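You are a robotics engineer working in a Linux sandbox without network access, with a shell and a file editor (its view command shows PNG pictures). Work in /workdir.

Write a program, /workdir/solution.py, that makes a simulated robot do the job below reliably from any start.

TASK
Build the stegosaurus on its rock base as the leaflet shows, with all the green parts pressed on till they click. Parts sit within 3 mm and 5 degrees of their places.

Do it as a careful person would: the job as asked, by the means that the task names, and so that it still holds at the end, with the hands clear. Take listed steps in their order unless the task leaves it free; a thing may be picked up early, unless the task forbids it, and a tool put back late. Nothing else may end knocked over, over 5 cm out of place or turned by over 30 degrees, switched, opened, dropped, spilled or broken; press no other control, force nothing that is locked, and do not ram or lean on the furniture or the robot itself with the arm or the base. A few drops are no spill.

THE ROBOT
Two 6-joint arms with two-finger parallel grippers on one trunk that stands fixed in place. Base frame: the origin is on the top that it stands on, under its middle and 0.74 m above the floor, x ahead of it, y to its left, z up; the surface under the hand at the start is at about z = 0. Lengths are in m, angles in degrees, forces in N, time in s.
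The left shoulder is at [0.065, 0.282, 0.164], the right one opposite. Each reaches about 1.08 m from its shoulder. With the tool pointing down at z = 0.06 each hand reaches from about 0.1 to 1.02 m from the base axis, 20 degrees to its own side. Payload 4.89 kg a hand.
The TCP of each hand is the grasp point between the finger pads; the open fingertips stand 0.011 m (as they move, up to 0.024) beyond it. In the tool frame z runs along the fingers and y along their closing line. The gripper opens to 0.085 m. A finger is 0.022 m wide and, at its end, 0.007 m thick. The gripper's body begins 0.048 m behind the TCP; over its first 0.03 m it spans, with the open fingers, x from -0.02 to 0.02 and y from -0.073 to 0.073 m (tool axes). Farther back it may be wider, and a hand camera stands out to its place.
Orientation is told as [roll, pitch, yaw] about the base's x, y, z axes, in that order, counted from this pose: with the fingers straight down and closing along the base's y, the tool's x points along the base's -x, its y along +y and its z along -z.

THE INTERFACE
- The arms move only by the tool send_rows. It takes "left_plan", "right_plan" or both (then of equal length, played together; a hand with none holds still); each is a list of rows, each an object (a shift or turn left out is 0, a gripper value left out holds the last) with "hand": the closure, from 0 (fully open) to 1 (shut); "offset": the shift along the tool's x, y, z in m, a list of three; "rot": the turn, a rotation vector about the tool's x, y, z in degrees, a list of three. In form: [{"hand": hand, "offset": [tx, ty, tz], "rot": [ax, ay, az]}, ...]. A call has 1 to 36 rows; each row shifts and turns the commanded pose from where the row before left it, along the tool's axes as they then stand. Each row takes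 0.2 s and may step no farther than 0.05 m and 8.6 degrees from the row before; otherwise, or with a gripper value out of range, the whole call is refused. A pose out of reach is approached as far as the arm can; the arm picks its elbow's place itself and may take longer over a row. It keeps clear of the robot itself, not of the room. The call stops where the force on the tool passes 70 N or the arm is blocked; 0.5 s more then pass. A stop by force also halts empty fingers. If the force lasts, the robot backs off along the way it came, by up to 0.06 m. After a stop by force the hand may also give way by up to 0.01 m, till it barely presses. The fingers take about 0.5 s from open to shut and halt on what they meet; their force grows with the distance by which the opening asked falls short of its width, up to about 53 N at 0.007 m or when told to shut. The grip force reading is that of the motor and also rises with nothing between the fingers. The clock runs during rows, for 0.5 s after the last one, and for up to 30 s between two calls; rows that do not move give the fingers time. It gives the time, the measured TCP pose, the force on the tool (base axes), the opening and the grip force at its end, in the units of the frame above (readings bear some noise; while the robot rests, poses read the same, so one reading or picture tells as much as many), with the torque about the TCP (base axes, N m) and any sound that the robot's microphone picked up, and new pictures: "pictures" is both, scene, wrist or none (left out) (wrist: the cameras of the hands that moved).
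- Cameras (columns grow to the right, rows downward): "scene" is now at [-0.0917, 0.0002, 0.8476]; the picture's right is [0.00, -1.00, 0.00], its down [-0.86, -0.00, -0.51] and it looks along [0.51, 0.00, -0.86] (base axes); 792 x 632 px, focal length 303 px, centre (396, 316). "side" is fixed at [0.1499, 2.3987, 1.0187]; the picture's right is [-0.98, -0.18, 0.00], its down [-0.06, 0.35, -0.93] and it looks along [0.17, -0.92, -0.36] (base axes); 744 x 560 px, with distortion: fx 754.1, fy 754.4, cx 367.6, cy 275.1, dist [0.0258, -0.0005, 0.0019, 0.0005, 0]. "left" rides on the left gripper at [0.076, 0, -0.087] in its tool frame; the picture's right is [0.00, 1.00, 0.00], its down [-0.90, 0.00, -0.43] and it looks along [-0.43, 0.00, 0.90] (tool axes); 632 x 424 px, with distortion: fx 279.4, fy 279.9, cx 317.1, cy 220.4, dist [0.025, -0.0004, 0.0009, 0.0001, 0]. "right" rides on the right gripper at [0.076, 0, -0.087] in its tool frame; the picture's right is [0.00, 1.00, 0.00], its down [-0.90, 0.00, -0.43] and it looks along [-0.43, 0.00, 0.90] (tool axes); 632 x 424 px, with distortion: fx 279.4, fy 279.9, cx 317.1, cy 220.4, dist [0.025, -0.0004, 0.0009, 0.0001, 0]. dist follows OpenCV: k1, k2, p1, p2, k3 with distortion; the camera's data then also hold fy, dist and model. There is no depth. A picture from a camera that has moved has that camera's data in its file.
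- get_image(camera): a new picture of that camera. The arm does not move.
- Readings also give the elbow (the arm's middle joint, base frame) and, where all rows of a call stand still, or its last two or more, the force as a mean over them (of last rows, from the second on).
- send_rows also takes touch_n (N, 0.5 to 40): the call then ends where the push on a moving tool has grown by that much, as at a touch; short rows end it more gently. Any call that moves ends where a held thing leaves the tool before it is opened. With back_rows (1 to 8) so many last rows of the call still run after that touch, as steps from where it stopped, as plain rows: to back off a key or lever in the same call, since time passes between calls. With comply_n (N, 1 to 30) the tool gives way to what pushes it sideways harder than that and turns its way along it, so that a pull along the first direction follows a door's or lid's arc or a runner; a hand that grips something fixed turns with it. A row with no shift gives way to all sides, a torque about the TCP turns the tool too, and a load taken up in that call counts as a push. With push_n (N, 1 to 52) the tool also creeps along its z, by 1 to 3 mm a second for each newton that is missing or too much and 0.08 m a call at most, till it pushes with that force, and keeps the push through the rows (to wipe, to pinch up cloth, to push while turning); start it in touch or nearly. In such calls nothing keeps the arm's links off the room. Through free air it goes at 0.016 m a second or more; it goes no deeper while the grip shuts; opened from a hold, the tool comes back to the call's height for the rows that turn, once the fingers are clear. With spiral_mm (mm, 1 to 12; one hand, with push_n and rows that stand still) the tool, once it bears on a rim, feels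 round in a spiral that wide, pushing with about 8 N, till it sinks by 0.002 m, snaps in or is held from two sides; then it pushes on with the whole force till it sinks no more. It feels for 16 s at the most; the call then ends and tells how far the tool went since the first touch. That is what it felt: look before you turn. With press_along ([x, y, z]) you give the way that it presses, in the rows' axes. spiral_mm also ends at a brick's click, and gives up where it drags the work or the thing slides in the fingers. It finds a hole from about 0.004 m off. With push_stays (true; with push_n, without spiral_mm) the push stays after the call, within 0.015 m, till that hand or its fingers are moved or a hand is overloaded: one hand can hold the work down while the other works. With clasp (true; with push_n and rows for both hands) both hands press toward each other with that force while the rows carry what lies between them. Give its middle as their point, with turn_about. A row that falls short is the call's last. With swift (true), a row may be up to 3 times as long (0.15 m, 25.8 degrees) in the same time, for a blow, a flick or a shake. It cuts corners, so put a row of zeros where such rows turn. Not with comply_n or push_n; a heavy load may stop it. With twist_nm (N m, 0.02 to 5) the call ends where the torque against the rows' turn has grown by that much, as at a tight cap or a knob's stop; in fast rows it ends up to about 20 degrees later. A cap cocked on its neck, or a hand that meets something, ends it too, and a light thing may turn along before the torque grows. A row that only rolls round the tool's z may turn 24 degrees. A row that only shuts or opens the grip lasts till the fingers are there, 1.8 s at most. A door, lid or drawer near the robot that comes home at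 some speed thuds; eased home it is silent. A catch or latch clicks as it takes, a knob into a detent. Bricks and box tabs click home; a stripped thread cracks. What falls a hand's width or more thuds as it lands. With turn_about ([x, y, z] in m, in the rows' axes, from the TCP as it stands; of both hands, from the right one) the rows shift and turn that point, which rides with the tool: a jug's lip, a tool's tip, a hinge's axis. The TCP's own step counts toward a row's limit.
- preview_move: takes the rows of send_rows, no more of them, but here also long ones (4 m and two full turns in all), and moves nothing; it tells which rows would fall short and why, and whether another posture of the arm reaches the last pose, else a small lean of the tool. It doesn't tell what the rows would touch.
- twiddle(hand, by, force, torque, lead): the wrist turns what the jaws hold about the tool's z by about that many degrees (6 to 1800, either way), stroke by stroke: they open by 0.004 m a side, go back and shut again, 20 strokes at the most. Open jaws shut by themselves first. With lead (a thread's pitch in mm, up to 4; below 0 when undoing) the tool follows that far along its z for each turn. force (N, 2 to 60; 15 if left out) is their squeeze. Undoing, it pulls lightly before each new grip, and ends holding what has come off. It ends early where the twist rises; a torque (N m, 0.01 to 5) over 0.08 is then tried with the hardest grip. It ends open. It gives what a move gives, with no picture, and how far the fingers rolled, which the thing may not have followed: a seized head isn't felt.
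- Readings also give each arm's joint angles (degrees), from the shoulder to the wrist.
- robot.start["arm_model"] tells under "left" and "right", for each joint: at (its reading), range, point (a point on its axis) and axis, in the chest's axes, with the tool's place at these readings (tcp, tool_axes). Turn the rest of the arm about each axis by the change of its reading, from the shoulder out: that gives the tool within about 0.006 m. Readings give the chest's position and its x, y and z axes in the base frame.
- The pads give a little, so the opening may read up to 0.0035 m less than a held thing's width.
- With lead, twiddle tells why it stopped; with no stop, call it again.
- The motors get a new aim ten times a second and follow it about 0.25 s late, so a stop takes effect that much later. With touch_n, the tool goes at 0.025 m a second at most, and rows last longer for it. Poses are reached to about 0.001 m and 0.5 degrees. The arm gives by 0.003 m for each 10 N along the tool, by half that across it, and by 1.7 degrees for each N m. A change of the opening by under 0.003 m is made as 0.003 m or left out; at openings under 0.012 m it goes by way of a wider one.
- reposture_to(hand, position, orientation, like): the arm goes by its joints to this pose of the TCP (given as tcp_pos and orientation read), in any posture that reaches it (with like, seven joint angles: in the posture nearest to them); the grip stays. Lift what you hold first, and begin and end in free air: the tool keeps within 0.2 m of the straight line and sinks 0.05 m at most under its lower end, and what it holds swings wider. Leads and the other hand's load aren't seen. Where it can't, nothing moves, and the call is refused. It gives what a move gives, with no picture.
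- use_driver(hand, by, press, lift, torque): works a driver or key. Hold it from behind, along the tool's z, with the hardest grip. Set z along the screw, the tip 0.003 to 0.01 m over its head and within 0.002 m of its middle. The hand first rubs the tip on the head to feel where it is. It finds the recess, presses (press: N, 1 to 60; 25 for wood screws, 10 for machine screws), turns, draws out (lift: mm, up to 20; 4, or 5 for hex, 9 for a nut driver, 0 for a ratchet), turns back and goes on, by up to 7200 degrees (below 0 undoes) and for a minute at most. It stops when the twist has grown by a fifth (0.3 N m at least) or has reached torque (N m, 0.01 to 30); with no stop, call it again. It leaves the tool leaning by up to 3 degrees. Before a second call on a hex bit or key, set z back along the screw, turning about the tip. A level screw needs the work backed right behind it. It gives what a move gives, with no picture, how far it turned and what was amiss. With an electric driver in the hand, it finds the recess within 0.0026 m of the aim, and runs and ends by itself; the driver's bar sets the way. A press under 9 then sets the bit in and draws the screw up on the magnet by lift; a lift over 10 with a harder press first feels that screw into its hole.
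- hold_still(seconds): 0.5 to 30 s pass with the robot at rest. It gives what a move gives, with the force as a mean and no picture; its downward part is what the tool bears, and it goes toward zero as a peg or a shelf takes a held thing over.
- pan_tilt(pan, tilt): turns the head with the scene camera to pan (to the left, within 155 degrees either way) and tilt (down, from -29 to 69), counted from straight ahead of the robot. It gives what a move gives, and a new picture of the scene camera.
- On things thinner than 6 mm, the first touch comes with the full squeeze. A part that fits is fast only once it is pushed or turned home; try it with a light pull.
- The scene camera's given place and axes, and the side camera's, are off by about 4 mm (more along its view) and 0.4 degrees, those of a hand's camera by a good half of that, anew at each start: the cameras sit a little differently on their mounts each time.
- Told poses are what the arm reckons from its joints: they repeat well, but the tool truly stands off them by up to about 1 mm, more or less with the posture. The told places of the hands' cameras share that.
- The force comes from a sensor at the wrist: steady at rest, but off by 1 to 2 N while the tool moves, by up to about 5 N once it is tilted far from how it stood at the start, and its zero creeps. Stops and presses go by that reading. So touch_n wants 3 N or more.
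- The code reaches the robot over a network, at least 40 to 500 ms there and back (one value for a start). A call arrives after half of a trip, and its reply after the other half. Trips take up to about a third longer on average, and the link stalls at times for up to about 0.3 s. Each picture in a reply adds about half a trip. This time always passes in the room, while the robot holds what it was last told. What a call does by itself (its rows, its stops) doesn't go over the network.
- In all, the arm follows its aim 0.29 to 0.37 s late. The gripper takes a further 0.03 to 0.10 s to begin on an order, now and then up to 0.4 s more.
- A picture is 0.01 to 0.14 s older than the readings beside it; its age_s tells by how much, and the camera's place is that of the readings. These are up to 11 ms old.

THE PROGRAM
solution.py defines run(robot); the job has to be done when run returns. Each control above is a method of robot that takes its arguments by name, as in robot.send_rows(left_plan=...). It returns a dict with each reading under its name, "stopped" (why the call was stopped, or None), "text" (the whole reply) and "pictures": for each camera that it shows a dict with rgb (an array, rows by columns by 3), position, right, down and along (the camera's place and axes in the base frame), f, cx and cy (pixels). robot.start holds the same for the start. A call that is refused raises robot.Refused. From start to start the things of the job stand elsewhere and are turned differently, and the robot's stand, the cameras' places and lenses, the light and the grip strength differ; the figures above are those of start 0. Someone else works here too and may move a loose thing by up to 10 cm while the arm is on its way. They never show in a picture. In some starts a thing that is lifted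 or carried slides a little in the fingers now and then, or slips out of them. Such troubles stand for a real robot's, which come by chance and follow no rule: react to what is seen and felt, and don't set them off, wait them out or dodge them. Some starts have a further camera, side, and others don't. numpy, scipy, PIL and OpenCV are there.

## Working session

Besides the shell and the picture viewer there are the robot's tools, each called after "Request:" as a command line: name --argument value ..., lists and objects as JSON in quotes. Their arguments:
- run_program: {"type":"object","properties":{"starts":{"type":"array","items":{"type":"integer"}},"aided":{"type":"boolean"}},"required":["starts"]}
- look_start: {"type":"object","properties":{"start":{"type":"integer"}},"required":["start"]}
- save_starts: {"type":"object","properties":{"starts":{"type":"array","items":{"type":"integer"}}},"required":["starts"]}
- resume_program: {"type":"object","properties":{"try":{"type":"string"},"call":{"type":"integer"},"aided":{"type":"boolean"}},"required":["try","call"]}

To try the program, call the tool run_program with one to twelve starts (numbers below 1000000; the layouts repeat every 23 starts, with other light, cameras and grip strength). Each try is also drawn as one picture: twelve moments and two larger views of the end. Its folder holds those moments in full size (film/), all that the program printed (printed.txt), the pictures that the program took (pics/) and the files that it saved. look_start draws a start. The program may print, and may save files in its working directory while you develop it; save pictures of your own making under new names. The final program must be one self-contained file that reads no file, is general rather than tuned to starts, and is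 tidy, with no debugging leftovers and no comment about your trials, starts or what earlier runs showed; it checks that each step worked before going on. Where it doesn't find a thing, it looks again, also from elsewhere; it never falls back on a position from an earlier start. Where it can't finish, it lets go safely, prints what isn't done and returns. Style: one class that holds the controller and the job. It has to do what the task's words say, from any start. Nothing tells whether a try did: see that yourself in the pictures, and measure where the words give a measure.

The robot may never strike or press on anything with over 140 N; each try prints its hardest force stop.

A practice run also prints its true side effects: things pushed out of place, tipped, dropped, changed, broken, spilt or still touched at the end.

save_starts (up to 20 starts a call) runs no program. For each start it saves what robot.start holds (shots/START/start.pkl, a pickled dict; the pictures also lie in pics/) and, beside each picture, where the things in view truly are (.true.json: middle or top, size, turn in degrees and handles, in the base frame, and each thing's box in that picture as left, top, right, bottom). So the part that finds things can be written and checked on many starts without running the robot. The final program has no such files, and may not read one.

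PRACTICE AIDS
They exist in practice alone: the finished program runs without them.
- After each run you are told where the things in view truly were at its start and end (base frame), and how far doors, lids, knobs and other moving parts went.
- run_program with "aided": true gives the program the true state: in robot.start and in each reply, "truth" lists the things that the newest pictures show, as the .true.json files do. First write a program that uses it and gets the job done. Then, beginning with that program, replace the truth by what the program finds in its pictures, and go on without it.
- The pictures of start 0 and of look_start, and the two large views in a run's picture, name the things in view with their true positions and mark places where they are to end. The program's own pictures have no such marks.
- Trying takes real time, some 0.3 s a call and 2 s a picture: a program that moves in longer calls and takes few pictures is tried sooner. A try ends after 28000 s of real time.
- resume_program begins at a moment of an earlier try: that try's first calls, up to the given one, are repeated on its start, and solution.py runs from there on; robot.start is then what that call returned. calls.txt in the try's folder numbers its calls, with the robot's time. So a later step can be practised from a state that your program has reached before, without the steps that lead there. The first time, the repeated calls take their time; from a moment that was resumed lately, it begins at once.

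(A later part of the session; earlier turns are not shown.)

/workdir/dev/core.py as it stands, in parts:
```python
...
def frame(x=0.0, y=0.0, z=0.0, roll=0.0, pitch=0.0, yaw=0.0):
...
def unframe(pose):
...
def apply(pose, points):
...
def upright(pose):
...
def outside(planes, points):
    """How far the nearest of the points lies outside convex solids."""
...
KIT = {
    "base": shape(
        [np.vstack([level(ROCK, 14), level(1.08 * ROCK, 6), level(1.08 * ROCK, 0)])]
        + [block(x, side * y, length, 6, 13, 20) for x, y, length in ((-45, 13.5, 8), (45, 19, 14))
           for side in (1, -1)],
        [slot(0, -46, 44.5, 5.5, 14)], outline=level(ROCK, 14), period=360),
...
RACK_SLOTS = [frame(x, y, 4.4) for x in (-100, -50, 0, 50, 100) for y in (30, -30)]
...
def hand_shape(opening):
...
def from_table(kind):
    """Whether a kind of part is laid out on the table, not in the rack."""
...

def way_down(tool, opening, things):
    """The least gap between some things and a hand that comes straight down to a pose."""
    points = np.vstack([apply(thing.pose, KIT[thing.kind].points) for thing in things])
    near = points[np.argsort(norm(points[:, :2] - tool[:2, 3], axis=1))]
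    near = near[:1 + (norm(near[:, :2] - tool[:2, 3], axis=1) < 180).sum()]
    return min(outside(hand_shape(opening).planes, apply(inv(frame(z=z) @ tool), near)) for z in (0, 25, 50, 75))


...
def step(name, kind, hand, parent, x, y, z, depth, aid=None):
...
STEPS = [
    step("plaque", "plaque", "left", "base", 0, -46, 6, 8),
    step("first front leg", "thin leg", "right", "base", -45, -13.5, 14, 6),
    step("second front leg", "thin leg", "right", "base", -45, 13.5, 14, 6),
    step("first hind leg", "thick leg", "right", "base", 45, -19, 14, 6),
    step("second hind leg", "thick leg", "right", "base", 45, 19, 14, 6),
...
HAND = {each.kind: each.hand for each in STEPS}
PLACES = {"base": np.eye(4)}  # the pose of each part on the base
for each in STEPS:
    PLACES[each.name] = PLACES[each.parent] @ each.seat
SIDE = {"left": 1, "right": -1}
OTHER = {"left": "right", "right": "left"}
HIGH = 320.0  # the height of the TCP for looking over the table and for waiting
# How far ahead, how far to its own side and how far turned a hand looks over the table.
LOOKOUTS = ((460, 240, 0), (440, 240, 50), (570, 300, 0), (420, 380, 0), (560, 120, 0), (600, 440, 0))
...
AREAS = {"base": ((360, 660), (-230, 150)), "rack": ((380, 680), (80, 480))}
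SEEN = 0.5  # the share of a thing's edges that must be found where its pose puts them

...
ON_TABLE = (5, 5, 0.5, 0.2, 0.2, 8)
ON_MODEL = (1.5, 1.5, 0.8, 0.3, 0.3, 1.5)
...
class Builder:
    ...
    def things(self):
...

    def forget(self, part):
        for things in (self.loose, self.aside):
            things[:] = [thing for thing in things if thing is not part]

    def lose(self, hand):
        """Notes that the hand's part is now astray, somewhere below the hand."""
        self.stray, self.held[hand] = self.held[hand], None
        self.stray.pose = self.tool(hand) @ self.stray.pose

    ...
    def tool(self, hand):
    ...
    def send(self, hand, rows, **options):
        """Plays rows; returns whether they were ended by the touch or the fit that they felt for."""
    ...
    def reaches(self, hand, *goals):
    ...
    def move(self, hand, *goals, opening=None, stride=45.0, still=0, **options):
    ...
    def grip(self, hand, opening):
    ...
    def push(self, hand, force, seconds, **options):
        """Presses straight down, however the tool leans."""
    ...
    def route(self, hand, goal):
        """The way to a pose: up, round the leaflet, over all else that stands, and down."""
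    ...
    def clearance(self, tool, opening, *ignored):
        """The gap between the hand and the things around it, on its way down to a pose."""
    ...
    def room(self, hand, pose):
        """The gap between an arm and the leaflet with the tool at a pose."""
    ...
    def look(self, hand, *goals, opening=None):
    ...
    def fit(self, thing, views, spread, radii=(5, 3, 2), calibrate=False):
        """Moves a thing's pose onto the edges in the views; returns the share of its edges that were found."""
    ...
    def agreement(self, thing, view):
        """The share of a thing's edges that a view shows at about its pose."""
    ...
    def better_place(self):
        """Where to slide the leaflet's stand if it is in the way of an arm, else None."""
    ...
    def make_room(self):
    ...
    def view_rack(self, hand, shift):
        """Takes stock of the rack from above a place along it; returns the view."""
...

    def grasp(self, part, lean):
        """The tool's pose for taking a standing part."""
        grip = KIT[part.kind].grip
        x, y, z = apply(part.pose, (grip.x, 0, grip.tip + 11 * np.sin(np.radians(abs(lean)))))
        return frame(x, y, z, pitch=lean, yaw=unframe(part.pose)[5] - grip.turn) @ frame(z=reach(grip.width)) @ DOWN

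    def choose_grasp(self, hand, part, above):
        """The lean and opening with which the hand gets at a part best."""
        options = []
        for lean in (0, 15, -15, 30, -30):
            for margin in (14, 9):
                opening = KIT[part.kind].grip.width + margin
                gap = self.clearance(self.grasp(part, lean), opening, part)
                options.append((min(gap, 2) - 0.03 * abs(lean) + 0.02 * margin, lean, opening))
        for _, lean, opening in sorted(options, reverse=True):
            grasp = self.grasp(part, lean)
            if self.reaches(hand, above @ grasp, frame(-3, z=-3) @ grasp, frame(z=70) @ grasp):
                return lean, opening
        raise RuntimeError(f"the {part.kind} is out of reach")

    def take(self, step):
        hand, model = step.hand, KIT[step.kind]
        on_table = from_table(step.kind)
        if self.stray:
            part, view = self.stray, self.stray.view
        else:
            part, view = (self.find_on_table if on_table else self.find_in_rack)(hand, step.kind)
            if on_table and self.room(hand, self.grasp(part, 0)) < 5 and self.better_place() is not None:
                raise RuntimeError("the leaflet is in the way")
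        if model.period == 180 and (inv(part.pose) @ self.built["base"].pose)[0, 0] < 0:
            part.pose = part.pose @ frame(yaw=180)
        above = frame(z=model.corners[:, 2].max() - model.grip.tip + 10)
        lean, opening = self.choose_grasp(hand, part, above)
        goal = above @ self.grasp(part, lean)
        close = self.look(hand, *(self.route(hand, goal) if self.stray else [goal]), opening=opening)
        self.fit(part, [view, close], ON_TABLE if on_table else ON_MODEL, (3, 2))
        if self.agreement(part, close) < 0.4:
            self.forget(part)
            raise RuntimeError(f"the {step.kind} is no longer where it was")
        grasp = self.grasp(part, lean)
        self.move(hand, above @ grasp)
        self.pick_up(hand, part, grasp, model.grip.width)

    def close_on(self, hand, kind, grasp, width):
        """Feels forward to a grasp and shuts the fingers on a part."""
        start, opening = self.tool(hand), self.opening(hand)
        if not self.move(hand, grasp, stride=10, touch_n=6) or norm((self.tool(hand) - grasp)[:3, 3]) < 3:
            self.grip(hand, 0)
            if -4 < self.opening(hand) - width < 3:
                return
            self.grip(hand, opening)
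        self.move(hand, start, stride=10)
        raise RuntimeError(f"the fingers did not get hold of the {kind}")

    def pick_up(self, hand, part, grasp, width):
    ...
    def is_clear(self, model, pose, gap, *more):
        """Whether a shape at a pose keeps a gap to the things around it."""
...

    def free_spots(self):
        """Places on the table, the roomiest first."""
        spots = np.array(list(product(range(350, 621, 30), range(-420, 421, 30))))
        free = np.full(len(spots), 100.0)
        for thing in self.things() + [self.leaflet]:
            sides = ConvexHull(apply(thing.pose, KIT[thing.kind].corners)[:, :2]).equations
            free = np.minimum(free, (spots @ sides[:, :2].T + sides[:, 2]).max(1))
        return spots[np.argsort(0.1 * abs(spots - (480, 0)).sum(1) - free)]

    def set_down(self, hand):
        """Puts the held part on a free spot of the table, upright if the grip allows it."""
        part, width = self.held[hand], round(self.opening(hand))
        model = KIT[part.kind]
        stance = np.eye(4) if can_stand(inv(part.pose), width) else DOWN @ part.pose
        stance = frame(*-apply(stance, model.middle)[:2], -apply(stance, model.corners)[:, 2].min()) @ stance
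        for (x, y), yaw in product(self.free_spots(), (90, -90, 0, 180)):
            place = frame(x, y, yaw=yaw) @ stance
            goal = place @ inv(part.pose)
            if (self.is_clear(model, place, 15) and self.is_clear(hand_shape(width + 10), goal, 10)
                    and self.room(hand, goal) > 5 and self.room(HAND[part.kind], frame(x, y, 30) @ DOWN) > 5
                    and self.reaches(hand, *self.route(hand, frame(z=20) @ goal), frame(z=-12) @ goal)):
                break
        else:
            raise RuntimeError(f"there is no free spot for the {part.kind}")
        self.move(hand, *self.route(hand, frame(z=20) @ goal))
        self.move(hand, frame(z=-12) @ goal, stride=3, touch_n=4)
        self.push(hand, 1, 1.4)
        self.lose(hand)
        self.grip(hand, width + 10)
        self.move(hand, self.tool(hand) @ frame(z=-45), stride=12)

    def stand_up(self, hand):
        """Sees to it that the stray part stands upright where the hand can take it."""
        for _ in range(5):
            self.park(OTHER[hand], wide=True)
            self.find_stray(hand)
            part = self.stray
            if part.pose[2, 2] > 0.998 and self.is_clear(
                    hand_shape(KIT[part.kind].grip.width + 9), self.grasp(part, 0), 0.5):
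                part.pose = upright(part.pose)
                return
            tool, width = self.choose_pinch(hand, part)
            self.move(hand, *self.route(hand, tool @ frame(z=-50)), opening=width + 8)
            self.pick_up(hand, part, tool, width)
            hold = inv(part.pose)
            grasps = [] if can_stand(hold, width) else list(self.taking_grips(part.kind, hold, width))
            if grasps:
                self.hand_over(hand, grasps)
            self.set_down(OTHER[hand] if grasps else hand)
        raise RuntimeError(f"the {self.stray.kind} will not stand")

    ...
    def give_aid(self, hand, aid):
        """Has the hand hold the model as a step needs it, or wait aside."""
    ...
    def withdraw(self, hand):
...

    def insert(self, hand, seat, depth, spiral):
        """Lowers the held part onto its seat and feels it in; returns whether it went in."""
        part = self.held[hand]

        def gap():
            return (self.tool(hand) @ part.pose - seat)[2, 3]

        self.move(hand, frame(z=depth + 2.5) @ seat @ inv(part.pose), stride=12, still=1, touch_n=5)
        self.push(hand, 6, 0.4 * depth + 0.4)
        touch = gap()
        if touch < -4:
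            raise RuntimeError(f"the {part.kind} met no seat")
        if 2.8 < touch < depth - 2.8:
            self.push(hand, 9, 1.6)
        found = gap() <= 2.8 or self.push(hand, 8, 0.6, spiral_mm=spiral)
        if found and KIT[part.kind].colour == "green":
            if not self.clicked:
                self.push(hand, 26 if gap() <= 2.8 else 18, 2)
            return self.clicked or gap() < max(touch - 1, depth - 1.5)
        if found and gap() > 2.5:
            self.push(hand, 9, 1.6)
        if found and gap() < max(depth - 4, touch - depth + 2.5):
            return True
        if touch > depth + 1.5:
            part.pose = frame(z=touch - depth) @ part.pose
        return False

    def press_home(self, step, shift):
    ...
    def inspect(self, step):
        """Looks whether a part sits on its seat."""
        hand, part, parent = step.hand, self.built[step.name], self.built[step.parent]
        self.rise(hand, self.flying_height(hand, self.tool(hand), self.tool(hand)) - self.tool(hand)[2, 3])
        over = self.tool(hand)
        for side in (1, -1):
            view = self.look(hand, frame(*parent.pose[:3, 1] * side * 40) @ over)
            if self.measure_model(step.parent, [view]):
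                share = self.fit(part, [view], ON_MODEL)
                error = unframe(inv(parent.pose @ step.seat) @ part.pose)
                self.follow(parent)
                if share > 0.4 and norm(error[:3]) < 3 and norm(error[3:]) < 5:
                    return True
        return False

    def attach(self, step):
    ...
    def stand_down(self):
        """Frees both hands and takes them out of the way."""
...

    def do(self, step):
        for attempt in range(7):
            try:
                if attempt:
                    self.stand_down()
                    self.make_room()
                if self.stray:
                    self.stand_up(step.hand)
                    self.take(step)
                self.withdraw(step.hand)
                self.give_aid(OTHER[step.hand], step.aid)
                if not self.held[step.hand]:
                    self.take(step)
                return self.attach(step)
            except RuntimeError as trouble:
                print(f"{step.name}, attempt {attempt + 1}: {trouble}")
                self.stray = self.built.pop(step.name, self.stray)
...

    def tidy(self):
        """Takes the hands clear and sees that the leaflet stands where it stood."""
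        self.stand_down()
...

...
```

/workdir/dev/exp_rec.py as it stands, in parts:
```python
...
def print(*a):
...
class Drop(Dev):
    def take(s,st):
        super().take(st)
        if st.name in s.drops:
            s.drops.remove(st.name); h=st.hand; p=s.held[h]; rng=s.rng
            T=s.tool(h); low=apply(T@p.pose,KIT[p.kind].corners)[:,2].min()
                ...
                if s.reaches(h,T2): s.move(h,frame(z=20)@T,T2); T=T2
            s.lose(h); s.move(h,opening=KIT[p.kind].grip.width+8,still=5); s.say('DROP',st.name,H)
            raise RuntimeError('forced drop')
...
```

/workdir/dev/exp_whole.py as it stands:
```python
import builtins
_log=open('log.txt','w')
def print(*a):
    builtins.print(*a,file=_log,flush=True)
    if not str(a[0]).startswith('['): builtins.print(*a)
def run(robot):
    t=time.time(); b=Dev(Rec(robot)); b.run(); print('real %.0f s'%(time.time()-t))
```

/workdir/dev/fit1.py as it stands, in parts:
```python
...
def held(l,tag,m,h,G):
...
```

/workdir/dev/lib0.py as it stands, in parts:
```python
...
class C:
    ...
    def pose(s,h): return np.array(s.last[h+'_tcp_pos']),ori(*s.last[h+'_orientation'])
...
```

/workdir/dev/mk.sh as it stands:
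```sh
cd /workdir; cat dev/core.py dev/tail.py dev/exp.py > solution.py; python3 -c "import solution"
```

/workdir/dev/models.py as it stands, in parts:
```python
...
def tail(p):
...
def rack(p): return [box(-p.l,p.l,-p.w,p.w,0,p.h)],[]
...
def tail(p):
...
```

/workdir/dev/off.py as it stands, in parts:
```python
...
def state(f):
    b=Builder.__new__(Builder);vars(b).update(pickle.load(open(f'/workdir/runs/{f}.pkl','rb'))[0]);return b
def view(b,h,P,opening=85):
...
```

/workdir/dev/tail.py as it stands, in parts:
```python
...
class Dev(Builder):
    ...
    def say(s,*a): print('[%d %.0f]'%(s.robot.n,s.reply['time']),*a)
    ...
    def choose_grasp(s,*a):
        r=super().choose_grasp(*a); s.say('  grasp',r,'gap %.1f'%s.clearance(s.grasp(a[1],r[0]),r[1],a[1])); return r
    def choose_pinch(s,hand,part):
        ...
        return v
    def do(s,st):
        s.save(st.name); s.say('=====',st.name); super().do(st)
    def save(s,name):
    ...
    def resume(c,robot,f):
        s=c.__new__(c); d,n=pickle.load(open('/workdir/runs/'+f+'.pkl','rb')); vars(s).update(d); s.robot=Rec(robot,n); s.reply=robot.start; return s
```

```bash
cd /workdir; python3 - <<'EOF'
s=open('dev/core.py').read()
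def rep(a,b,n=1):
    global s
    assert s.count(a)==n,(a,s.count(a))
    s=s.replace(a,b)
rep('''    near = points[np.argsort(norm(points[:, :2] - tool[:2, 3], axis=1))]
    near = near[:1 + (norm(near[:, :2] - tool[:2, 3], axis=1) < 180).sum()]
    return min(outside(hand_shape(opening).planes, apply(inv(frame(z=z) @ tool), near)) for z in (0, 25, 50, 75))
''','''    return min(outside(hand_shape(opening).planes, apply(inv(frame(z=z) @ tool), points)) for z in (0, 25, 50, 75))
''')

rep('''    def grasp(self, part, lean):
''','''    def line_up(self, part):
        """Of the two poses of a part that is alike at both ends, chooses the one that faces as the base does."""
        if KIT[part.kind].period == 180 and (inv(part.pose) @ self.built["base"].pose)[0, 0] < 0:
            part.pose = part.pose @ frame(yaw=180)

    def grasp(self, part, lean):
''')
rep('''        if model.period == 180 and (inv(part.pose) @ self.built["base"].pose)[0, 0] < 0:
            part.pose = part.pose @ frame(yaw=180)
        above =''','''        self.line_up(part)
        above =''')
rep('''                options.append((min(gap, 2) - 0.03 * abs(lean) + 0.02 * margin, lean, opening))
''','''                if gap > -3:
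                    options.append((min(gap, 2) - 0.03 * abs(lean) + 0.02 * margin, lean, opening))
''')
rep('''        raise RuntimeError(f"the {part.kind} is out of reach")

    def take(''','''        self.forget(part)
        self.stray = part
        raise RuntimeError(f"the {part.kind} cannot be taken as it stands")

    def take(''')
rep('''(self.route(hand, goal) if self.stray else [goal])''','''([goal] if on_table and not self.stray else self.route(hand, goal))''')

rep('''    def insert(self, hand, seat, depth, spiral):
        """Lowers the held part onto its seat and feels it in; returns whether it went in."""
        part = self.held[hand]

        def gap():
            return (self.tool(hand) @ part.pose - seat)[2, 3]

        self.move(hand, frame(z=depth + 2.5) @ seat @ inv(part.pose), stride=12, still=1, touch_n=5)
        self.push(hand, 6, 0.4 * depth + 0.4)
        touch = gap()
        if touch < -4:
            raise RuntimeError(f"the {part.kind} met no seat")
        if 2.8 < touch < depth - 2.8:
            self.push(hand, 9, 1.6)
        found = gap() <= 2.8 or self.push(hand, 8, 0.6, spiral_mm=spiral)
        if found and KIT[part.kind].colour == "green":
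            if not self.clicked:
                self.push(hand, 26 if gap() <= 2.8 else 18, 2)
            return self.clicked or gap() < max(touch - 1, depth - 1.5)
        if found and gap() > 2.5:
            self.push(hand, 9, 1.6)
        if found and gap() < max(depth - 4, touch - depth + 2.5):
            return True
        if touch > depth + 1.5:
            part.pose = frame(z=touch - depth) @ part.pose
        return False
''','''    def gap(self, hand, seat):
        """How high the held part stands over its seat."""
        return (self.tool(hand) @ self.held[hand].pose - seat)[2, 3]

    def rock(self, hand):
        """Presses the held part down while rocking it a little about each axis."""
        rows = [{"rot": (1.3 * sign * axis).tolist()} for axis in np.eye(3)[::-1] for sign in 2 * (1, 0, -1, -1, 0, 1)]
        self.send(hand, rows, push_n=18, press_along=(-self.tool(hand)[2, :3]).tolist(),
                  turn_about=(self.held[hand].pose[:3, 3] / 1000).tolist())

    def work_on(self, hand, seat, touch, spiral):
        """Works a green part down its peg as far as its catch; returns whether it got there."""
        if touch <= NEARLY_HOME:
            if not self.clicked:
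                self.push(hand, 26, 2)
            return True
        for attempt in range(4):
            self.rock(hand)
            if self.clicked or self.gap(hand, seat) <= NEARLY_HOME:
                return True
            on_rim = attempt == 0 and self.gap(hand, seat) > touch - 1.5
            if on_rim and not self.push(hand, 8, 0.6, spiral_mm=spiral):
                break
        return self.gap(hand, seat) < touch - 2.5

    def feel_in(self, hand, seat, touch, spiral, depth):
        """Feels a part with no catch into its seat; returns whether it went in."""
        if NEARLY_HOME < touch < depth - NEARLY_HOME:
            self.push(hand, 9, 1.6)
        if self.gap(hand, seat) > NEARLY_HOME and not self.push(hand, 8, 0.6, spiral_mm=spiral):
            return False
        if self.gap(hand, seat) > 2.5:
            self.push(hand, 9, 1.6)
        return self.gap(hand, seat) < max(depth - 4, touch - depth + 2.5)

    def insert(self, hand, seat, depth, spiral):
        """Lowers the held part onto its seat and feels it in; returns whether it went in."""
        part = self.held[hand]
        self.move(hand, frame(z=depth + 2.5) @ seat @ inv(part.pose), stride=12, still=1, touch_n=5)
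        self.push(hand, 6, 0.4 * depth + 0.4)
        touch = self.gap(hand, seat)
        if touch < -4:
            raise RuntimeError(f"the {part.kind} met no seat")
        if KIT[part.kind].colour == "green":
            fitted = self.work_on(hand, seat, touch, spiral)
        else:
            fitted = self.feel_in(hand, seat, touch, spiral, depth)
        if not fitted and touch > depth + 1.5:
            part.pose = frame(z=touch - depth) @ part.pose
        return fitted
''')
rep('''SEEN = 0.5  #''','''NEARLY_HOME = 2.8  # the height over its seat up to which a part is surely in it
SEEN = 0.5  #''')

rep('''    def do(self, step):
        for attempt in range(7):
            try:
                if attempt:
''','''    def walled_in(self, part):
        """Whether the model, as it will stand when a part's turn comes, would keep the hand from it."""
        turn = max(index for index, each in enumerate(STEPS) if each.kind == part.kind)
        model = [Record(kind=each.kind, pose=self.built["base"].pose @ PLACES[each.name]) for each in STEPS[:turn]]
        self.line_up(part)
        return way_down(self.grasp(part, 0), KIT[part.kind].grip.width + 14, model) < 3

    def clear_rack(self, hand):
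        """Stands those of the rack's parts on the table that the tail would overhang."""
        for place in RACK_SLOTS:
            if self.walled_in(Record(kind="spike", pose=self.rack.pose @ place @ frame(yaw=90))):
                self.stand_down()
                self.view_rack(hand, place[0, 3])
                for part in list(self.loose):
                    if norm((part.pose - self.rack.pose @ place)[:2, 3]) < 10 and self.walled_in(part):
                        self.forget(part)
                        self.stray = part
                        self.do(Record(name=f"{part.kind} in the way", kind=part.kind, hand=hand, parent=None))

    def do(self, step):
        for attempt in range(7):
            try:
                if attempt or self.stray:
''')
open('dev/core.py','w').write(s)
EOF
```

```text
(no output)
```

```bash
cd /workdir; python3 - <<'EOF'
s=open('dev/core.py').read()
def rep(a,b,n=1):
    global s
    assert s.count(a)==n,(a,s.count(a))
    s=s.replace(a,b)
def between(a,b,new):
    global s
    i=s.index(a); j=s.index(b,i); s=s[:i]+new+s[j:]

between('    def choose_grasp(','    def close_on(','''    def choose_grasp(self, hand, part):
        """The lean and opening with which the hand gets at a standing part best, or None."""
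        options = []
        for lean, margin in product((0, 15, -15, 30, -30), (14, 9)):
            opening = KIT[part.kind].grip.width + margin
            gap = self.clearance(self.grasp(part, lean), opening, part)
            if gap > -3:
                options.append((min(gap, 2) - 0.03 * abs(lean) + 0.02 * margin, lean, opening))
        for _, lean, opening in sorted(options, reverse=True):
            grasp = self.grasp(part, lean)
            if self.reaches(hand, over(part) @ grasp, frame(-3, z=-3) @ grasp, frame(z=70) @ grasp):
                return lean, opening
        return None

    def take(self, hand, kind):
        """Picks up a part of a kind: the stray one, if there is one."""
        on_table = from_table(kind)
        if self.stray:
            part, view = self.stray, self.stray.view
        else:
            part, view = (self.find_on_table if on_table else self.find_in_rack)(hand, kind)
            if on_table and self.room(hand, self.grasp(part, 0)) < 5 and self.better_place() is not None:
                raise RuntimeError("the leaflet is in the way")
        self.line_up(part)
        choice = self.choose_grasp(hand, part)
        if choice is None:
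            self.make_stray(part)
            raise RuntimeError(f"the {kind} cannot be taken as it stands")
        lean, opening = choice
        goal = over(part) @ self.grasp(part, lean)
        close = self.look(hand, *([goal] if on_table and not self.stray else self.route(hand, goal)), opening=opening)
        self.fit(part, [view, close], ON_TABLE if on_table else ON_MODEL, (3, 2))
        if self.agreement(part, close) < 0.4:
            self.forget(part)
            raise RuntimeError(f"the {kind} is no longer where it was")
        grasp = self.grasp(part, lean)
        self.move(hand, over(part) @ grasp)
        self.pick_up(hand, part, grasp, KIT[kind].grip.width)

''')
rep('''def way_down(''','''def over(part):
    """The shift from a standing part's grasp to where the fingertips are clear above it."""
    return frame(z=KIT[part.kind].corners[:, 2].max() - KIT[part.kind].grip.tip + 10)


def way_down(''')
rep('''        over = self.tool(hand)
        for side in (1, -1):
            view = self.look(hand, frame(*parent.pose[:3, 1] * side * 40) @ over)
''','''        above = self.tool(hand)
        for side in (1, -1):
            view = self.look(hand, frame(*parent.pose[:3, 1] * side * 40) @ above)
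''')
rep('''    def lose(self, hand):''','''    def make_stray(self, part):
        """Notes a part as the one that has to be found afresh and stood up before it is taken."""
        self.forget(part)
        self.stray = part

    def lose(self, hand):''')
rep('''            if part.pose[2, 2] > 0.998 and self.is_clear(
                    hand_shape(KIT[part.kind].grip.width + 9), self.grasp(part, 0), 0.5):
                part.pose = upright(part.pose)
                return
''','''            if part.pose[2, 2] > 0.998:
                part.pose = upright(part.pose)
                self.line_up(part)
                fingers = hand_shape(KIT[part.kind].grip.width + 9)
                if self.is_clear(fingers, self.grasp(part, 0), 0.5) and self.choose_grasp(hand, part):
                    return
''')
between('    def clear_rack(','    def tidy(','''    def put_aside(self, hand):
        self.stand_up(hand)
        self.take(hand, self.stray.kind)
        self.set_down(hand)
        self.aside.append(self.stray)
        self.stray = None

    def clear_rack(self, hand):
        """Stands those of the rack's parts on the table that the tail would overhang."""
        if self.stray:
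            self.put_aside(hand)
        for shift in {place[0, 3] for place in RACK_SLOTS
                      if self.walled_in(Record(kind="pink plate", pose=self.rack.pose @ place))}:
            self.stand_down()
            self.view_rack(hand, shift)
            for part in [part for part in self.loose if not from_table(part.kind) and self.walled_in(part)]:
                self.make_stray(part)
                self.put_aside(hand)

    def do(self, step):
        if self.stray:
            self.stand_up(step.hand)
            self.take(step.hand, step.kind)
        self.withdraw(step.hand)
        self.give_aid(OTHER[step.hand], step.aid)
        if not self.held[step.hand]:
            self.take(step.hand, step.kind)
        self.attach(step)

    def persist(self, name, action, *arguments):
        """Carries out an action; after trouble, frees the hands and tries again."""
        for attempt in range(7):
            try:
                if attempt or self.stray:
                    self.stand_down()
                    self.make_room()
                return action(*arguments)
            except RuntimeError as trouble:
                print(f"{name}, attempt {attempt + 1}: {trouble}")
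                self.stray = self.built.pop(name, self.stray)
        raise RuntimeError(f"no attempt worked for the {name}")

''')
rep('''        for each in STEPS:
            self.do(each)
''','''        for each in STEPS:
            if each.kind == "tail":
                self.persist("room for the tail", self.clear_rack, each.hand)
            self.make_stray(next((part for part in self.aside if part.kind == each.kind), None))
            self.persist(each.name, self.do, each)
''')
rep('''    def free_spots(self):
        """Places on the table, the roomiest first."""''','''    def free_spots(self, hand):
        """Places on the table, first those that are roomy and handy for a hand."""''')
rep('''        free = np.full(len(spots), 100.0)
''','''        free = np.full(len(spots), 80.0)
''')
rep('''abs(spots - (480, 0)).sum(1) - free)]''','''abs(spots - (480, SIDE[hand] * 100)).sum(1) - free)]''')
rep('''product(self.free_spots(), (90''','''product(self.free_spots(HAND[part.kind]), (90''')
open('dev/core.py','w').write(s)

t=open('dev/tail.py').read()
t=t.replace("""r=super().choose_grasp(*a); s.say('  grasp',r,'gap %.1f'%s.clearance(s.grasp(a[1],r[0]),r[1],a[1])); return r""","""r=super().choose_grasp(*a); s.say('  grasp',r,r and 'gap %.1f'%s.clearance(s.grasp(a[1],r[0]),r[1],a[1])); return r
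    def rock(s,hand):
        super().rock(hand); s.say('  ','rock',hand,18,unframe(inv(s.seat)@s.tool(hand)@s.held[hand].pose),'F',s.reply[hand+'_wrist_force'],'open %.1f'%s.opening(hand))
    def put_aside(s,h): s.say('  ASIDE',s.stray.kind,unframe(s.stray.pose)); super().put_aside(h)""")
t=t.replace("""    def do(s,st):
        s.save(st.name); s.say('=====',st.name); super().do(st)""","""    def persist(s,name,*a):
        s.save(name); s.say('=====',name); super().persist(name,*a)""")
t=t.replace("vars(s).update(d);","s.aside=[]; vars(s).update(d);")
open('dev/tail.py','w').write(t)
t=open('dev/exp_rec.py').read()
t=t.replace("""    def take(s,st):
        super().take(st)
        if st.name in s.drops:
            s.drops.remove(st.name); h=st.hand;""","""    def do(s,st): s.now=st.name; super().do(st); s.now=None
    def take(s,h,kind):
        super().take(h,kind)
        if s.now in s.drops:
            s.drops.remove(s.now);""").replace("KIT[p.kind].grip.width+8,still=5); s.say('DROP',st.name,H)","KIT[p.kind].grip.width+8,still=5); s.say('DROP',s.now,H)")
open('dev/exp_rec.py','w').write(t)
t=open('dev/off.py').read().replace("vars(b).update(","b.aside=[];vars(b).update(");open('dev/off.py','w').write(t)
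EOF
cat dev/stat.py
cat > /tmp/t_aside.py <<'EOF'
import sys; sys.path.insert(0,'/workdir/dev')
from off import *
for run in ('028_start3','028_start6','028_start9','028_start21'):
    b=state(run+'/tail'); t=time.time()
    w=[(place[0,3],place[1,3]) for place in RACK_SLOTS if b.walled_in(Record(kind="pink plate", pose=b.rack.pose @ place))]
    print(run,unframe(b.rack.pose),unframe(b.built['base'].pose),w,[(p.kind,p.pose[:2,3]) for p in b.loose if not from_table(p.kind) and b.walled_in(p)],'%.1f s'%(time.time()-t))
    print('   ',[(p.kind,p.pose[:2,3]) for p in b.loose if from_table(p.kind)],b.free_spots('left')[:5].tolist())
EOF
python3 /tmp/t_aside.py
```

```text
import re,sys,numpy as np
def nums(s): return np.array([float(x) for x in s.split()])
for run in sys.argv[1:]:
    T=open('/workdir/runs/%s/log.txt'%run).read(); out=[]
    for sec in T.split('===== ')[1:]:
        name=sec.split('\n')[0]; w=name.split(); name=''.join(x[0] for x in w[:-1])+w[-1][:4]
        held=[(float(m[1]),nums(m[2])) for m in re.finditer(r'held (\d\.\d\d) \[.*?\] d \[(.*?)\]',sec)]
        s=name
        for sh,d in held:
            if sh<.6 or abs(d[:3]).max()>1.6 or abs(d[3:]).max()>2.5: s+=' H(%.2f %s)'%(sh,','.join('%.1f'%x for x in d))
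        ev=[]
        for m in re.finditer(r'(push|spiral) \w+ (\d+) \[(.*?)\]|(heard: \w+)|(attempt \d.*)',sec):
            if m[4]: ev.append('*' if 'snap' in m[4] else m[4]); continue
            if m[5]: ev.append('!!'+m[5]); continue
            d=nums(m[3]); f=int(m[2])
            if m[1]=='spiral': ev.append('S(%.1f,%.1f,%.1f)'%tuple(d[:3]))
            elif f==6: ev.append('%.1f'%d[2])
            elif f>9 and (abs(d[0])<50 or f in(30,40,51)): ev.append('%dN'%f)
        out.append(s+' '+' '.join(ev).replace('* ','*'))
    print(run,'|'.join(out))
028_start3 [529.91 208.91  -2.23   0.29   0.04  76.65] [534.94 -70.35   0.     0.     0.    96.54] [(np.float64(-100.0), np.float64(30.0)), (np.float64(-100.0), np.float64(-30.0)), (np.float64(-50.0), np.float64(30.0)), (np.float64(-50.0), np.float64(-30.0))] [('orange plate', array([476.48, 118.63])), ('yellow plate', array([546.68, 152.49]))] 0.5 s
    [('tail', array([340.94, 155.65])), ('head', array([ 341.22, -448.57]))] [[380, 30], [410, 30], [380, 0], [620, 90], [380, 60]]
028_start6 [584.32 281.06   1.66  -0.3    0.17 -94.36] [495.46  -3.02   0.     0.     0.    81.02] [(np.float64(100.0), np.float64(-30.0))] [('orange plate', array([546.49, 183.47]))] 0.4 s
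    [('tail', array([461.45, 210.49])), ('head', array([ 382.  , -439.34]))] [[380, 90], [380, 120], [350, 120], [350, 90], [350, 150]]
028_start9 [ 566.3   267.53    1.22   -0.27    0.17 -101.69] [454.86 -19.1    0.     0.     0.    67.43] [(np.float64(100.0), np.float64(30.0)), (np.float64(100.0), np.float64(-30.0))] [('orange plate', array([516.08, 175.51]))] 0.4 s
    [('tail', array([418.95, 161.14])), ('head', array([ 323.79, -423.52]))] [[620, 30], [620, 0], [620, -30], [590, -60], [620, -60]]
028_start21 [532.34 279.91   1.49  -0.34   0.42 -88.84] [463.05 -48.75   0.     0.     0.   115.19] [] [] 0.4 s
    [('tail', array([385.48, 186.97])), ('head', array([ 415.42, -432.61]))] [[590, 60], [590, 30], [620, 60], [560, 60], [620, 30]]
```

```bash
cd /workdir; python3 - <<'EOF'
s=open('dev/core.py').read()
def rep(a,b,n=1):
    global s
    assert s.count(a)==n,(a,s.count(a))
    s=s.replace(a,b)
rep('''        model = [Record(kind=each.kind, pose=self.built["base"].pose @ PLACES[each.name]) for each in STEPS[:turn]]
        self.line_up(part)
        return way_down(self.grasp(part, 0), KIT[part.kind].grip.width + 14, model) < 3
''','''        self.line_up(part)
        return way_down(self.grasp(part, 0), KIT[part.kind].grip.width + 14, self.planned(STEPS[:turn])) < 3
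''')
rep('''    def forget(self, part):''','''    def planned(self, steps):
        """The parts of some steps, where they will stand on the model."""
        return [Record(kind=each.kind, pose=self.built["base"].pose @ PLACES[each.name]) for each in steps]

    def forget(self, part):''')
rep('''        for thing in self.things() + [self.leaflet]:
            sides =''','''        for thing in [*self.things(), *self.planned(STEPS), self.leaflet]:
            sides =''')
rep("(480, SIDE[hand] * 100)","(450, SIDE[hand] * 100)")
open('dev/core.py','w').write(s)
t=open('dev/stat.py').read()
t=t.replace("(push|spiral)","(push|spiral|rock)").replace("            elif f==6:","            elif m[1]=='rock': ev.append('R%.1f'%d[2])\n            elif f==6:")
open('dev/stat.py','w').write(t)
EOF
python3 /tmp/t_aside.py | cut -c1-200; awk 'length>120' dev/core.py; cp dev/exp_whole.py dev/exp.py; sh dev/mk.sh; rm -f log.txt
```

```text
028_start3 [529.91 208.91  -2.23   0.29   0.04  76.65] [534.94 -70.35   0.     0.     0.    96.54] [(np.float64(-100.0), np.float64(30.0)), (np.float64(-100.0), np.float64(-30.0)), (np.float64(-50.0),
    [('tail', array([340.94, 155.65])), ('head', array([ 341.22, -448.57]))] [[380, 30], [410, 30], [380, 0], [380, 60], [440, 390]]
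028_start6 [584.32 281.06   1.66  -0.3    0.17 -94.36] [495.46  -3.02   0.     0.     0.    81.02] [(np.float64(100.0), np.float64(-30.0))] [('orange plate', array([546.49, 183.47]))] 0.4 s
    [('tail', array([461.45, 210.49])), ('head', array([ 382.  , -439.34]))] [[380, 90], [380, 120], [350, 120], [350, 90], [350, 150]]
028_start9 [ 566.3   267.53    1.22   -0.27    0.17 -101.69] [454.86 -19.1    0.     0.     0.    67.43] [(np.float64(100.0), np.float64(30.0)), (np.float64(100.0), np.float64(-30.0))] [('orange plate
    [('tail', array([418.95, 161.14])), ('head', array([ 323.79, -423.52]))] [[620, 30], [620, 0], [440, 390], [620, -30], [440, 360]]
028_start21 [532.34 279.91   1.49  -0.34   0.42 -88.84] [463.05 -48.75   0.     0.     0.   115.19] [] [] 0.3 s
    [('tail', array([385.48, 186.97])), ('head', array([ 415.42, -432.61]))] [[590, 60], [590, 30], [620, 60], [560, 60], [620, 30]]
```

Request:
run_program --starts '[3,6,9,21]'

```text
start 3: the program ran to its end; ended at 993 s after 545 calls; force stops 0; side effects: none; picture: runs/031_start3/film.png
truly, at the start (base frame, m): rock base middle [0.531, -0.068, 0.011], turned 97.0 degrees; model belly middle [0.527, -0.331, 0.016], turned 91.0 degrees; red back plate middle [0.557, 0.2, 0.03], turned 77.0 degrees; orange back plate middle [0.476, 0.117, 0.026], turned 77.0 degrees; orange back plate middle [0.51, 0.263, 0.026], turned 77.0 degrees; yellow back plate middle [0.546, 0.152, 0.023], turned 77.0 degrees; pink back plate middle [0.499, 0.214, 0.02], turned 77.0 degrees; yellow back plate middle [0.487, 0.165, 0.023], turned 77.0 degrees; pink back plate middle [0.569, 0.249, 0.02], turned 77.0 degrees; tail spike middle [0.522, 0.311, 0.024], turned 77.0 degrees; tail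 spike middle [0.58, 0.298, 0.024], turned 77.0 degrees; title plaque middle [0.534, 0.103, 0.018], turned 77.0 degrees; thin leg middle [0.656, -0.209, 0.022], turned 75.0 degrees; thin leg middle [0.641, -0.274, 0.022], turned 68.0 degrees; thick leg middle [0.591, -0.299, 0.022], turned 95.0 degrees; thick leg middle [0.53, -0.469, 0.022], turned 91.0 degrees
truly, at the end (base frame, m): rock base middle [0.533, -0.069, 0.011], turned 97.0 degrees; model belly middle [0.531, -0.07, 0.066], turned 97.0 degrees; red back plate middle [0.531, -0.07, 0.125], turned 98.0 degrees; orange back plate middle [0.536, -0.108, 0.118], turned 97.0 degrees; orange back plate middle [0.527, -0.033, 0.118], turned 97.0 degrees; yellow back plate middle [0.521, 0.016, 0.106], turned 97.0 degrees; pink back plate middle [0.544, -0.181, 0.099], turned 97.0 degrees; yellow back plate middle [0.541, -0.153, 0.105], turned 97.0 degrees; pink back plate middle [0.517, 0.046, 0.101], turned 97.0 degrees; tail spike middle [0.514, 0.075, 0.101], turned 97.0 degrees; tail spike middle [0.51, 0.104, 0.099], turned 97.0 degrees; title plaque middle [0.577, -0.065, 0.019], turned 97.0 degrees; thin leg middle [0.523, -0.116, 0.036], turned 97.0 degrees; thin leg middle [0.549, -0.113, 0.036], turned 97.0 degrees; thick leg middle [0.544, -0.023, 0.036], turned 97.0 degrees; thick leg middle [0.507, -0.027, 0.036], turned 97.0 degrees
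The stegosaurus is built.
real 1598 s

start 6: the program ran to its end; ended at 1096 s after 541 calls; force stops 0; side effects: none; picture: runs/031_start6/film.png
truly, at the start (base frame, m): rock base middle [0.496, -0.001, 0.011], turned 81.0 degrees; model belly middle [0.524, -0.355, 0.016], turned 101.0 degrees; red back plate middle [0.613, 0.279, 0.03], turned 86.0 degrees; orange back plate middle [0.546, 0.184, 0.026], turned 86.0 degrees; orange back plate middle [0.557, 0.333, 0.026], turned 86.0 degrees; yellow back plate middle [0.609, 0.229, 0.023], turned 86.0 degrees; pink back plate middle [0.553, 0.283, 0.02], turned 86.0 degrees; yellow back plate middle [0.549, 0.234, 0.023], turned 86.0 degrees; pink back plate middle [0.617, 0.329, 0.02], turned 86.0 degrees; tail spike middle [0.56, 0.383, 0.024], turned 86.0 degrees; tail spike middle [0.62, 0.379, 0.024], turned 86.0 degrees; title plaque middle [0.606, 0.179, 0.018], turned 86.0 degrees; thin leg middle [0.535, -0.181, 0.022], turned 79.0 degrees; thin leg middle [0.598, -0.426, 0.022], turned 99.0 degrees; thick leg middle [0.635, -0.31, 0.022], turned 119.0 degrees; thick leg middle [0.645, -0.452, 0.022], turned 53.0 degrees
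truly, at the end (base frame, m): rock base middle [0.498, -0.001, 0.011], turned 81.0 degrees; model belly middle [0.495, -0.002, 0.066], turned 81.0 degrees; red back plate middle [0.495, -0.002, 0.125], turned 81.0 degrees; orange back plate middle [0.489, -0.039, 0.118], turned 81.0 degrees; orange back plate middle [0.501, 0.036, 0.118], turned 81.0 degrees; yellow back plate middle [0.508, 0.084, 0.106], turned 81.0 degrees; pink back plate middle [0.478, -0.111, 0.099], turned 81.0 degrees; yellow back plate middle [0.482, -0.084, 0.105], turned 81.0 degrees; pink back plate middle [0.513, 0.114, 0.101], turned 81.0 degrees; tail spike middle [0.518, 0.143, 0.101], turned 81.0 degrees; tail spike middle [0.522, 0.171, 0.099], turned 81.0 degrees; title plaque middle [0.541, -0.009, 0.019], turned 81.0 degrees; thin leg middle [0.502, -0.048, 0.036], turned 81.0 degrees; thin leg middle [0.475, -0.044, 0.036], turned 81.0 degrees; thick leg middle [0.484, 0.046, 0.036], turned 81.0 degrees; thick leg middle [0.521, 0.04, 0.036], turned 81.0 degrees
The stegosaurus is built.
real 1695 s

start 9: the program ran to its end; ended at 877 s after 481 calls; force stops 0; side effects: none; picture: runs/031_start9/film.png
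truly, at the start (base frame, m): rock base middle [0.457, -0.016, 0.011], turned 67.0 degrees; model belly middle [0.526, -0.268, 0.016], turned 75.0 degrees; red back plate middle [0.595, 0.262, 0.03], turned 78.0 degrees; orange back plate middle [0.516, 0.176, 0.026], turned 78.0 degrees; orange back plate middle [0.546, 0.323, 0.026], turned 78.0 degrees; yellow back plate middle [0.585, 0.213, 0.023], turned 78.0 degrees; pink back plate middle [0.536, 0.274, 0.02], turned 78.0 degrees; yellow back plate middle [0.526, 0.225, 0.023], turned 78.0 degrees; pink back plate middle [0.605, 0.311, 0.02], turned 78.0 degrees; tail spike middle [0.556, 0.372, 0.024], turned 78.0 degrees; tail spike middle [0.615, 0.36, 0.024], turned 78.0 degrees; title plaque middle [0.575, 0.164, 0.018], turned 78.0 degrees; thin leg middle [0.639, -0.276, 0.022], turned 62.0 degrees; thin leg middle [0.64, -0.326, 0.022], turned 88.0 degrees; thick leg middle [0.61, -0.203, 0.022], turned 96.0 degrees; thick leg middle [0.478, -0.477, 0.022], turned 120.0 degrees
truly, at the end (base frame, m): rock base middle [0.458, -0.016, 0.011], turned 67.0 degrees; model belly middle [0.456, -0.016, 0.066], turned 67.0 degrees; red back plate middle [0.457, -0.016, 0.125], turned 67.0 degrees; orange back plate middle [0.441, -0.051, 0.118], turned 67.0 degrees; orange back plate middle [0.471, 0.019, 0.118], turned 67.0 degrees; yellow back plate middle [0.49, 0.064, 0.106], turned 67.0 degrees; pink back plate middle [0.413, -0.118, 0.099], turned 67.0 degrees; yellow back plate middle [0.424, -0.092, 0.105], turned 67.0 degrees; pink back plate middle [0.503, 0.092, 0.101], turned 67.0 degrees; tail spike middle [0.525, 0.145, 0.099], turned 67.0 degrees; tail spike middle [0.514, 0.119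, 0.101], turned 67.0 degrees; title plaque middle [0.498, -0.034, 0.019], turned 68.0 degrees; thin leg middle [0.426, -0.052, 0.036], turned 67.0 degrees; thin leg middle [0.451, -0.063, 0.036], turned 67.0 degrees; thick leg middle [0.456, 0.033, 0.036], turned 66.0 degrees; thick leg middle [0.491, 0.018, 0.036], turned 67.0 degrees
The stegosaurus is built.
real 1386 s

start 21: the program ran to its end; ended at 1006 s after 502 calls; force stops 0; side effects: none; picture: runs/031_start21/film.png
truly, at the start (base frame, m): rock base middle [0.465, -0.049, 0.011], turned 114.0 degrees; model belly middle [0.518, -0.373, 0.016], turned 93.0 degrees; red back plate middle [0.561, 0.282, 0.03], turned 92.0 degrees; orange back plate middle [0.504, 0.18, 0.026], turned 92.0 degrees; orange back plate middle [0.5, 0.33, 0.026], turned 92.0 degrees; yellow back plate middle [0.563, 0.232, 0.023], turned 92.0 degrees; pink back plate middle [0.501, 0.28, 0.02], turned 92.0 degrees; yellow back plate middle [0.503, 0.23, 0.023], turned 92.0 degrees; pink back plate middle [0.56, 0.331, 0.02], turned 92.0 degrees; tail spike middle [0.498, 0.38, 0.024], turned 92.0 degrees; tail spike middle [0.558, 0.381, 0.024], turned 92.0 degrees; title plaque middle [0.564, 0.182, 0.018], turned 92.0 degrees; thin leg middle [0.643, -0.182, 0.022], turned 60.0 degrees; thin leg middle [0.658, -0.399, 0.022], turned 101.0 degrees; thick leg middle [0.582, -0.3, 0.022], turned 74.0 degrees; thick leg middle [0.58, -0.446, 0.022], turned 100.0 degrees
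truly, at the end (base frame, m): rock base middle [0.467, -0.05, 0.011], turned 115.0 degrees; model belly middle [0.466, -0.052, 0.066], turned 115.0 degrees; red back plate middle [0.466, -0.052, 0.125], turned 115.0 degrees; orange back plate middle [0.482, -0.086, 0.118], turned 114.0 degrees; orange back plate middle [0.45, -0.018, 0.118], turned 115.0 degrees; yellow back plate middle [0.43, 0.027, 0.106], turned 114.0 degrees; pink back plate middle [0.417, 0.054, 0.101], turned 114.0 degrees; yellow back plate middle [0.5, -0.127, 0.105], turned 115.0 degrees; pink back plate middle [0.512, -0.153, 0.099], turned 115.0 degrees; tail spike middle [0.405, 0.082, 0.101], turned 114.0 degrees; tail spike middle [0.393, 0.107, 0.099], turned 114.0 degrees; title plaque middle [0.508, -0.032, 0.019], turned 115.0 degrees; thin leg middle [0.497, -0.087, 0.036], turned 114.0 degrees; thin leg middle [0.472, -0.098, 0.036], turned 114.0 degrees; thick leg middle [0.464, -0.003, 0.036], turned 114.0 degrees; thick leg middle [0.43, -0.019, 0.036], turned 115.0 degrees
The stegosaurus is built.
real 1639 s
```

```bash
cd /workdir; cp dev/core.py dev/core_v4.py; python3 dev/stat.py 031_start3 031_start6 031_start9 031_start21; grep -h 'SLIDE\|ASIDE\|STRAY\|  set ' runs/031_start*/log.txt | cut -c1-160
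```

```text
031_start3 plaq -0.1|ffleg 1.4 *26N|sfleg 1.3 *26N|fhleg 1.6 *26N|shleg 1.9 26N *30N|bell -0.2|back 0.7 26N 30N *40N|neck 1.5 *26N|rfttail |tail 1.2 26N *30N|head 6.1 R3.0 R2.0 30N *40N|foplat -0.9|rplat 9.2 S(-0.7,0.5,-0.6)|hoplat 6.5|pnplat 8.8 S(-2.4,0.1,-1.4)|ynplat 10.3 S(-1.1,0.1,-0.3)|ytplat -0.2|ptplat 1.4|ispik -1.0|ospik 8.1 S(0.5,-0.0,-1.4)
031_start6 plaq 1.0|ffleg 0.4 *26N|sfleg 6.6 R6.5 S(0.0,-0.7,0.9) R0.5 *30N|fhleg 1.8 *26N|shleg 1.7 *26N|bell -0.2|back 0.8 26N 30N *40N|neck 2.0 26N *30N|rfttail |tail 1.2 26N 30N *40N|head 3.9 *R-1.6|foplat 0.0|rplat -0.4|hoplat 7.0|pnplat 0.5|ynplat -0.4|ytplat 0.3|ptplat -1.0|ispik -0.1|ospik 0.4
031_start9 plaq 7.3 S(0.6,-0.5,0.3)|ffleg 1.4 *26N|sfleg 1.3 *26N|fhleg 1.9 *26N|shleg 1.6 *26N|bell -0.2|back 0.9 26N 30N *40N|neck 2.0 *26N|rfttail |tail 1.3 *26N|head 5.0 *R-0.8|foplat 0.3|rplat 9.3 S(-1.1,-0.3,-0.9)|hoplat -0.4|pnplat 8.6 S(-1.3,-0.2,-1.4)|ynplat 0.0|ytplat 0.4|ptplat -1.2|ispik -0.6|ospik -1.1
031_start21 plaq 6.1 S(1.4,-0.3,-0.8)|ffleg 1.7 *26N|sfleg 2.0 *26N|fhleg 1.5 *26N|shleg 0.9 26N *30N|bell 0.0|back 0.9 *26N|neck 1.4 26N 30N *40N|rfttail |tail 1.1 26N *30N|head 5.9 R2.1 *30N|foplat 9.2 S(-0.8,-0.1,-0.7)|rplat -0.1|hoplat 7.0 S(-0.4,-0.3,0.7)|pnplat 0.1|ynplat 9.3 S(-0.5,2.1,0.1)|ytplat 0.3|ptplat 0.1|ispik 1.4|ospik 1.2
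[7 14] SLIDE [ 290. -140.    0.    0.    0.   86.] [284.8    0.71   0.     0.     0.    86.  ]
[482 968] SLIDE [285.    0.    0.    0.    0.   84.5] [ 290. -140.    0.    0.    0.   86.]
[7 13] SLIDE [283. -23.   0.   0.   0.  97.] [312.78 -19.34   0.     0.     0.    97.  ]
[228 412]   ASIDE orange plate [475.22 117.1    5.63   0.3   -0.63  76.8 ]
[234 424]   STRAY orange plate [475.28 116.85  26.33] 0.92 [475.43 116.5    5.31  -0.13  -0.02  77.11]
[249 445]   set [379.63  29.99   1.83   0.18  -0.12  90.38]
[329 605]   STRAY orange plate [379.7   29.95  22.53] 0.84 [379.22  29.29  -0.01   0.08  -0.01 -89.51]
[525 963] SLIDE [310.  -18.    0.    0.    0.   97.5] [283. -23.   0.   0.   0.  97.]
[7 14] SLIDE [263. -91.   0.   0.   0.  93.] [288.25   0.45   0.     0.     0.    93.  ]
[234 493]   ASIDE orange plate [546.38 184.16   5.15   0.3   -0.76  86.12]
[240 507]   STRAY orange plate [546.47 183.88  25.84] 0.88 [546.21 184.24   6.21   0.08  -0.23  86.25]
[255 531]   set [380.17  89.96   1.23   0.18   0.04  89.92]
[328 680]   STRAY orange plate [380.23  89.97  21.93] 0.91 [380.25  89.64   1.53  -0.16   0.54  90.61]
[521 1060] SLIDE [284.  -3.   0.   0.   0.  93.] [263. -91.   0.   0.   0.  93.]
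[200 372]   ASIDE orange plate [515.73 176.58   3.93   0.55  -0.69  78.32]
[206 385]   STRAY orange plate [515.87 176.3   24.62] 0.91 [515.81 175.89   5.58   0.     0.04  78.8 ]
[221 406]   set [619.47  30.39   0.16  -0.2    0.06  90.25]
[287 529]   STRAY orange plate [619.39  30.41  20.86] 0.85 [619.67  30.19   0.19   0.04  -0.01  90.2 ]
```

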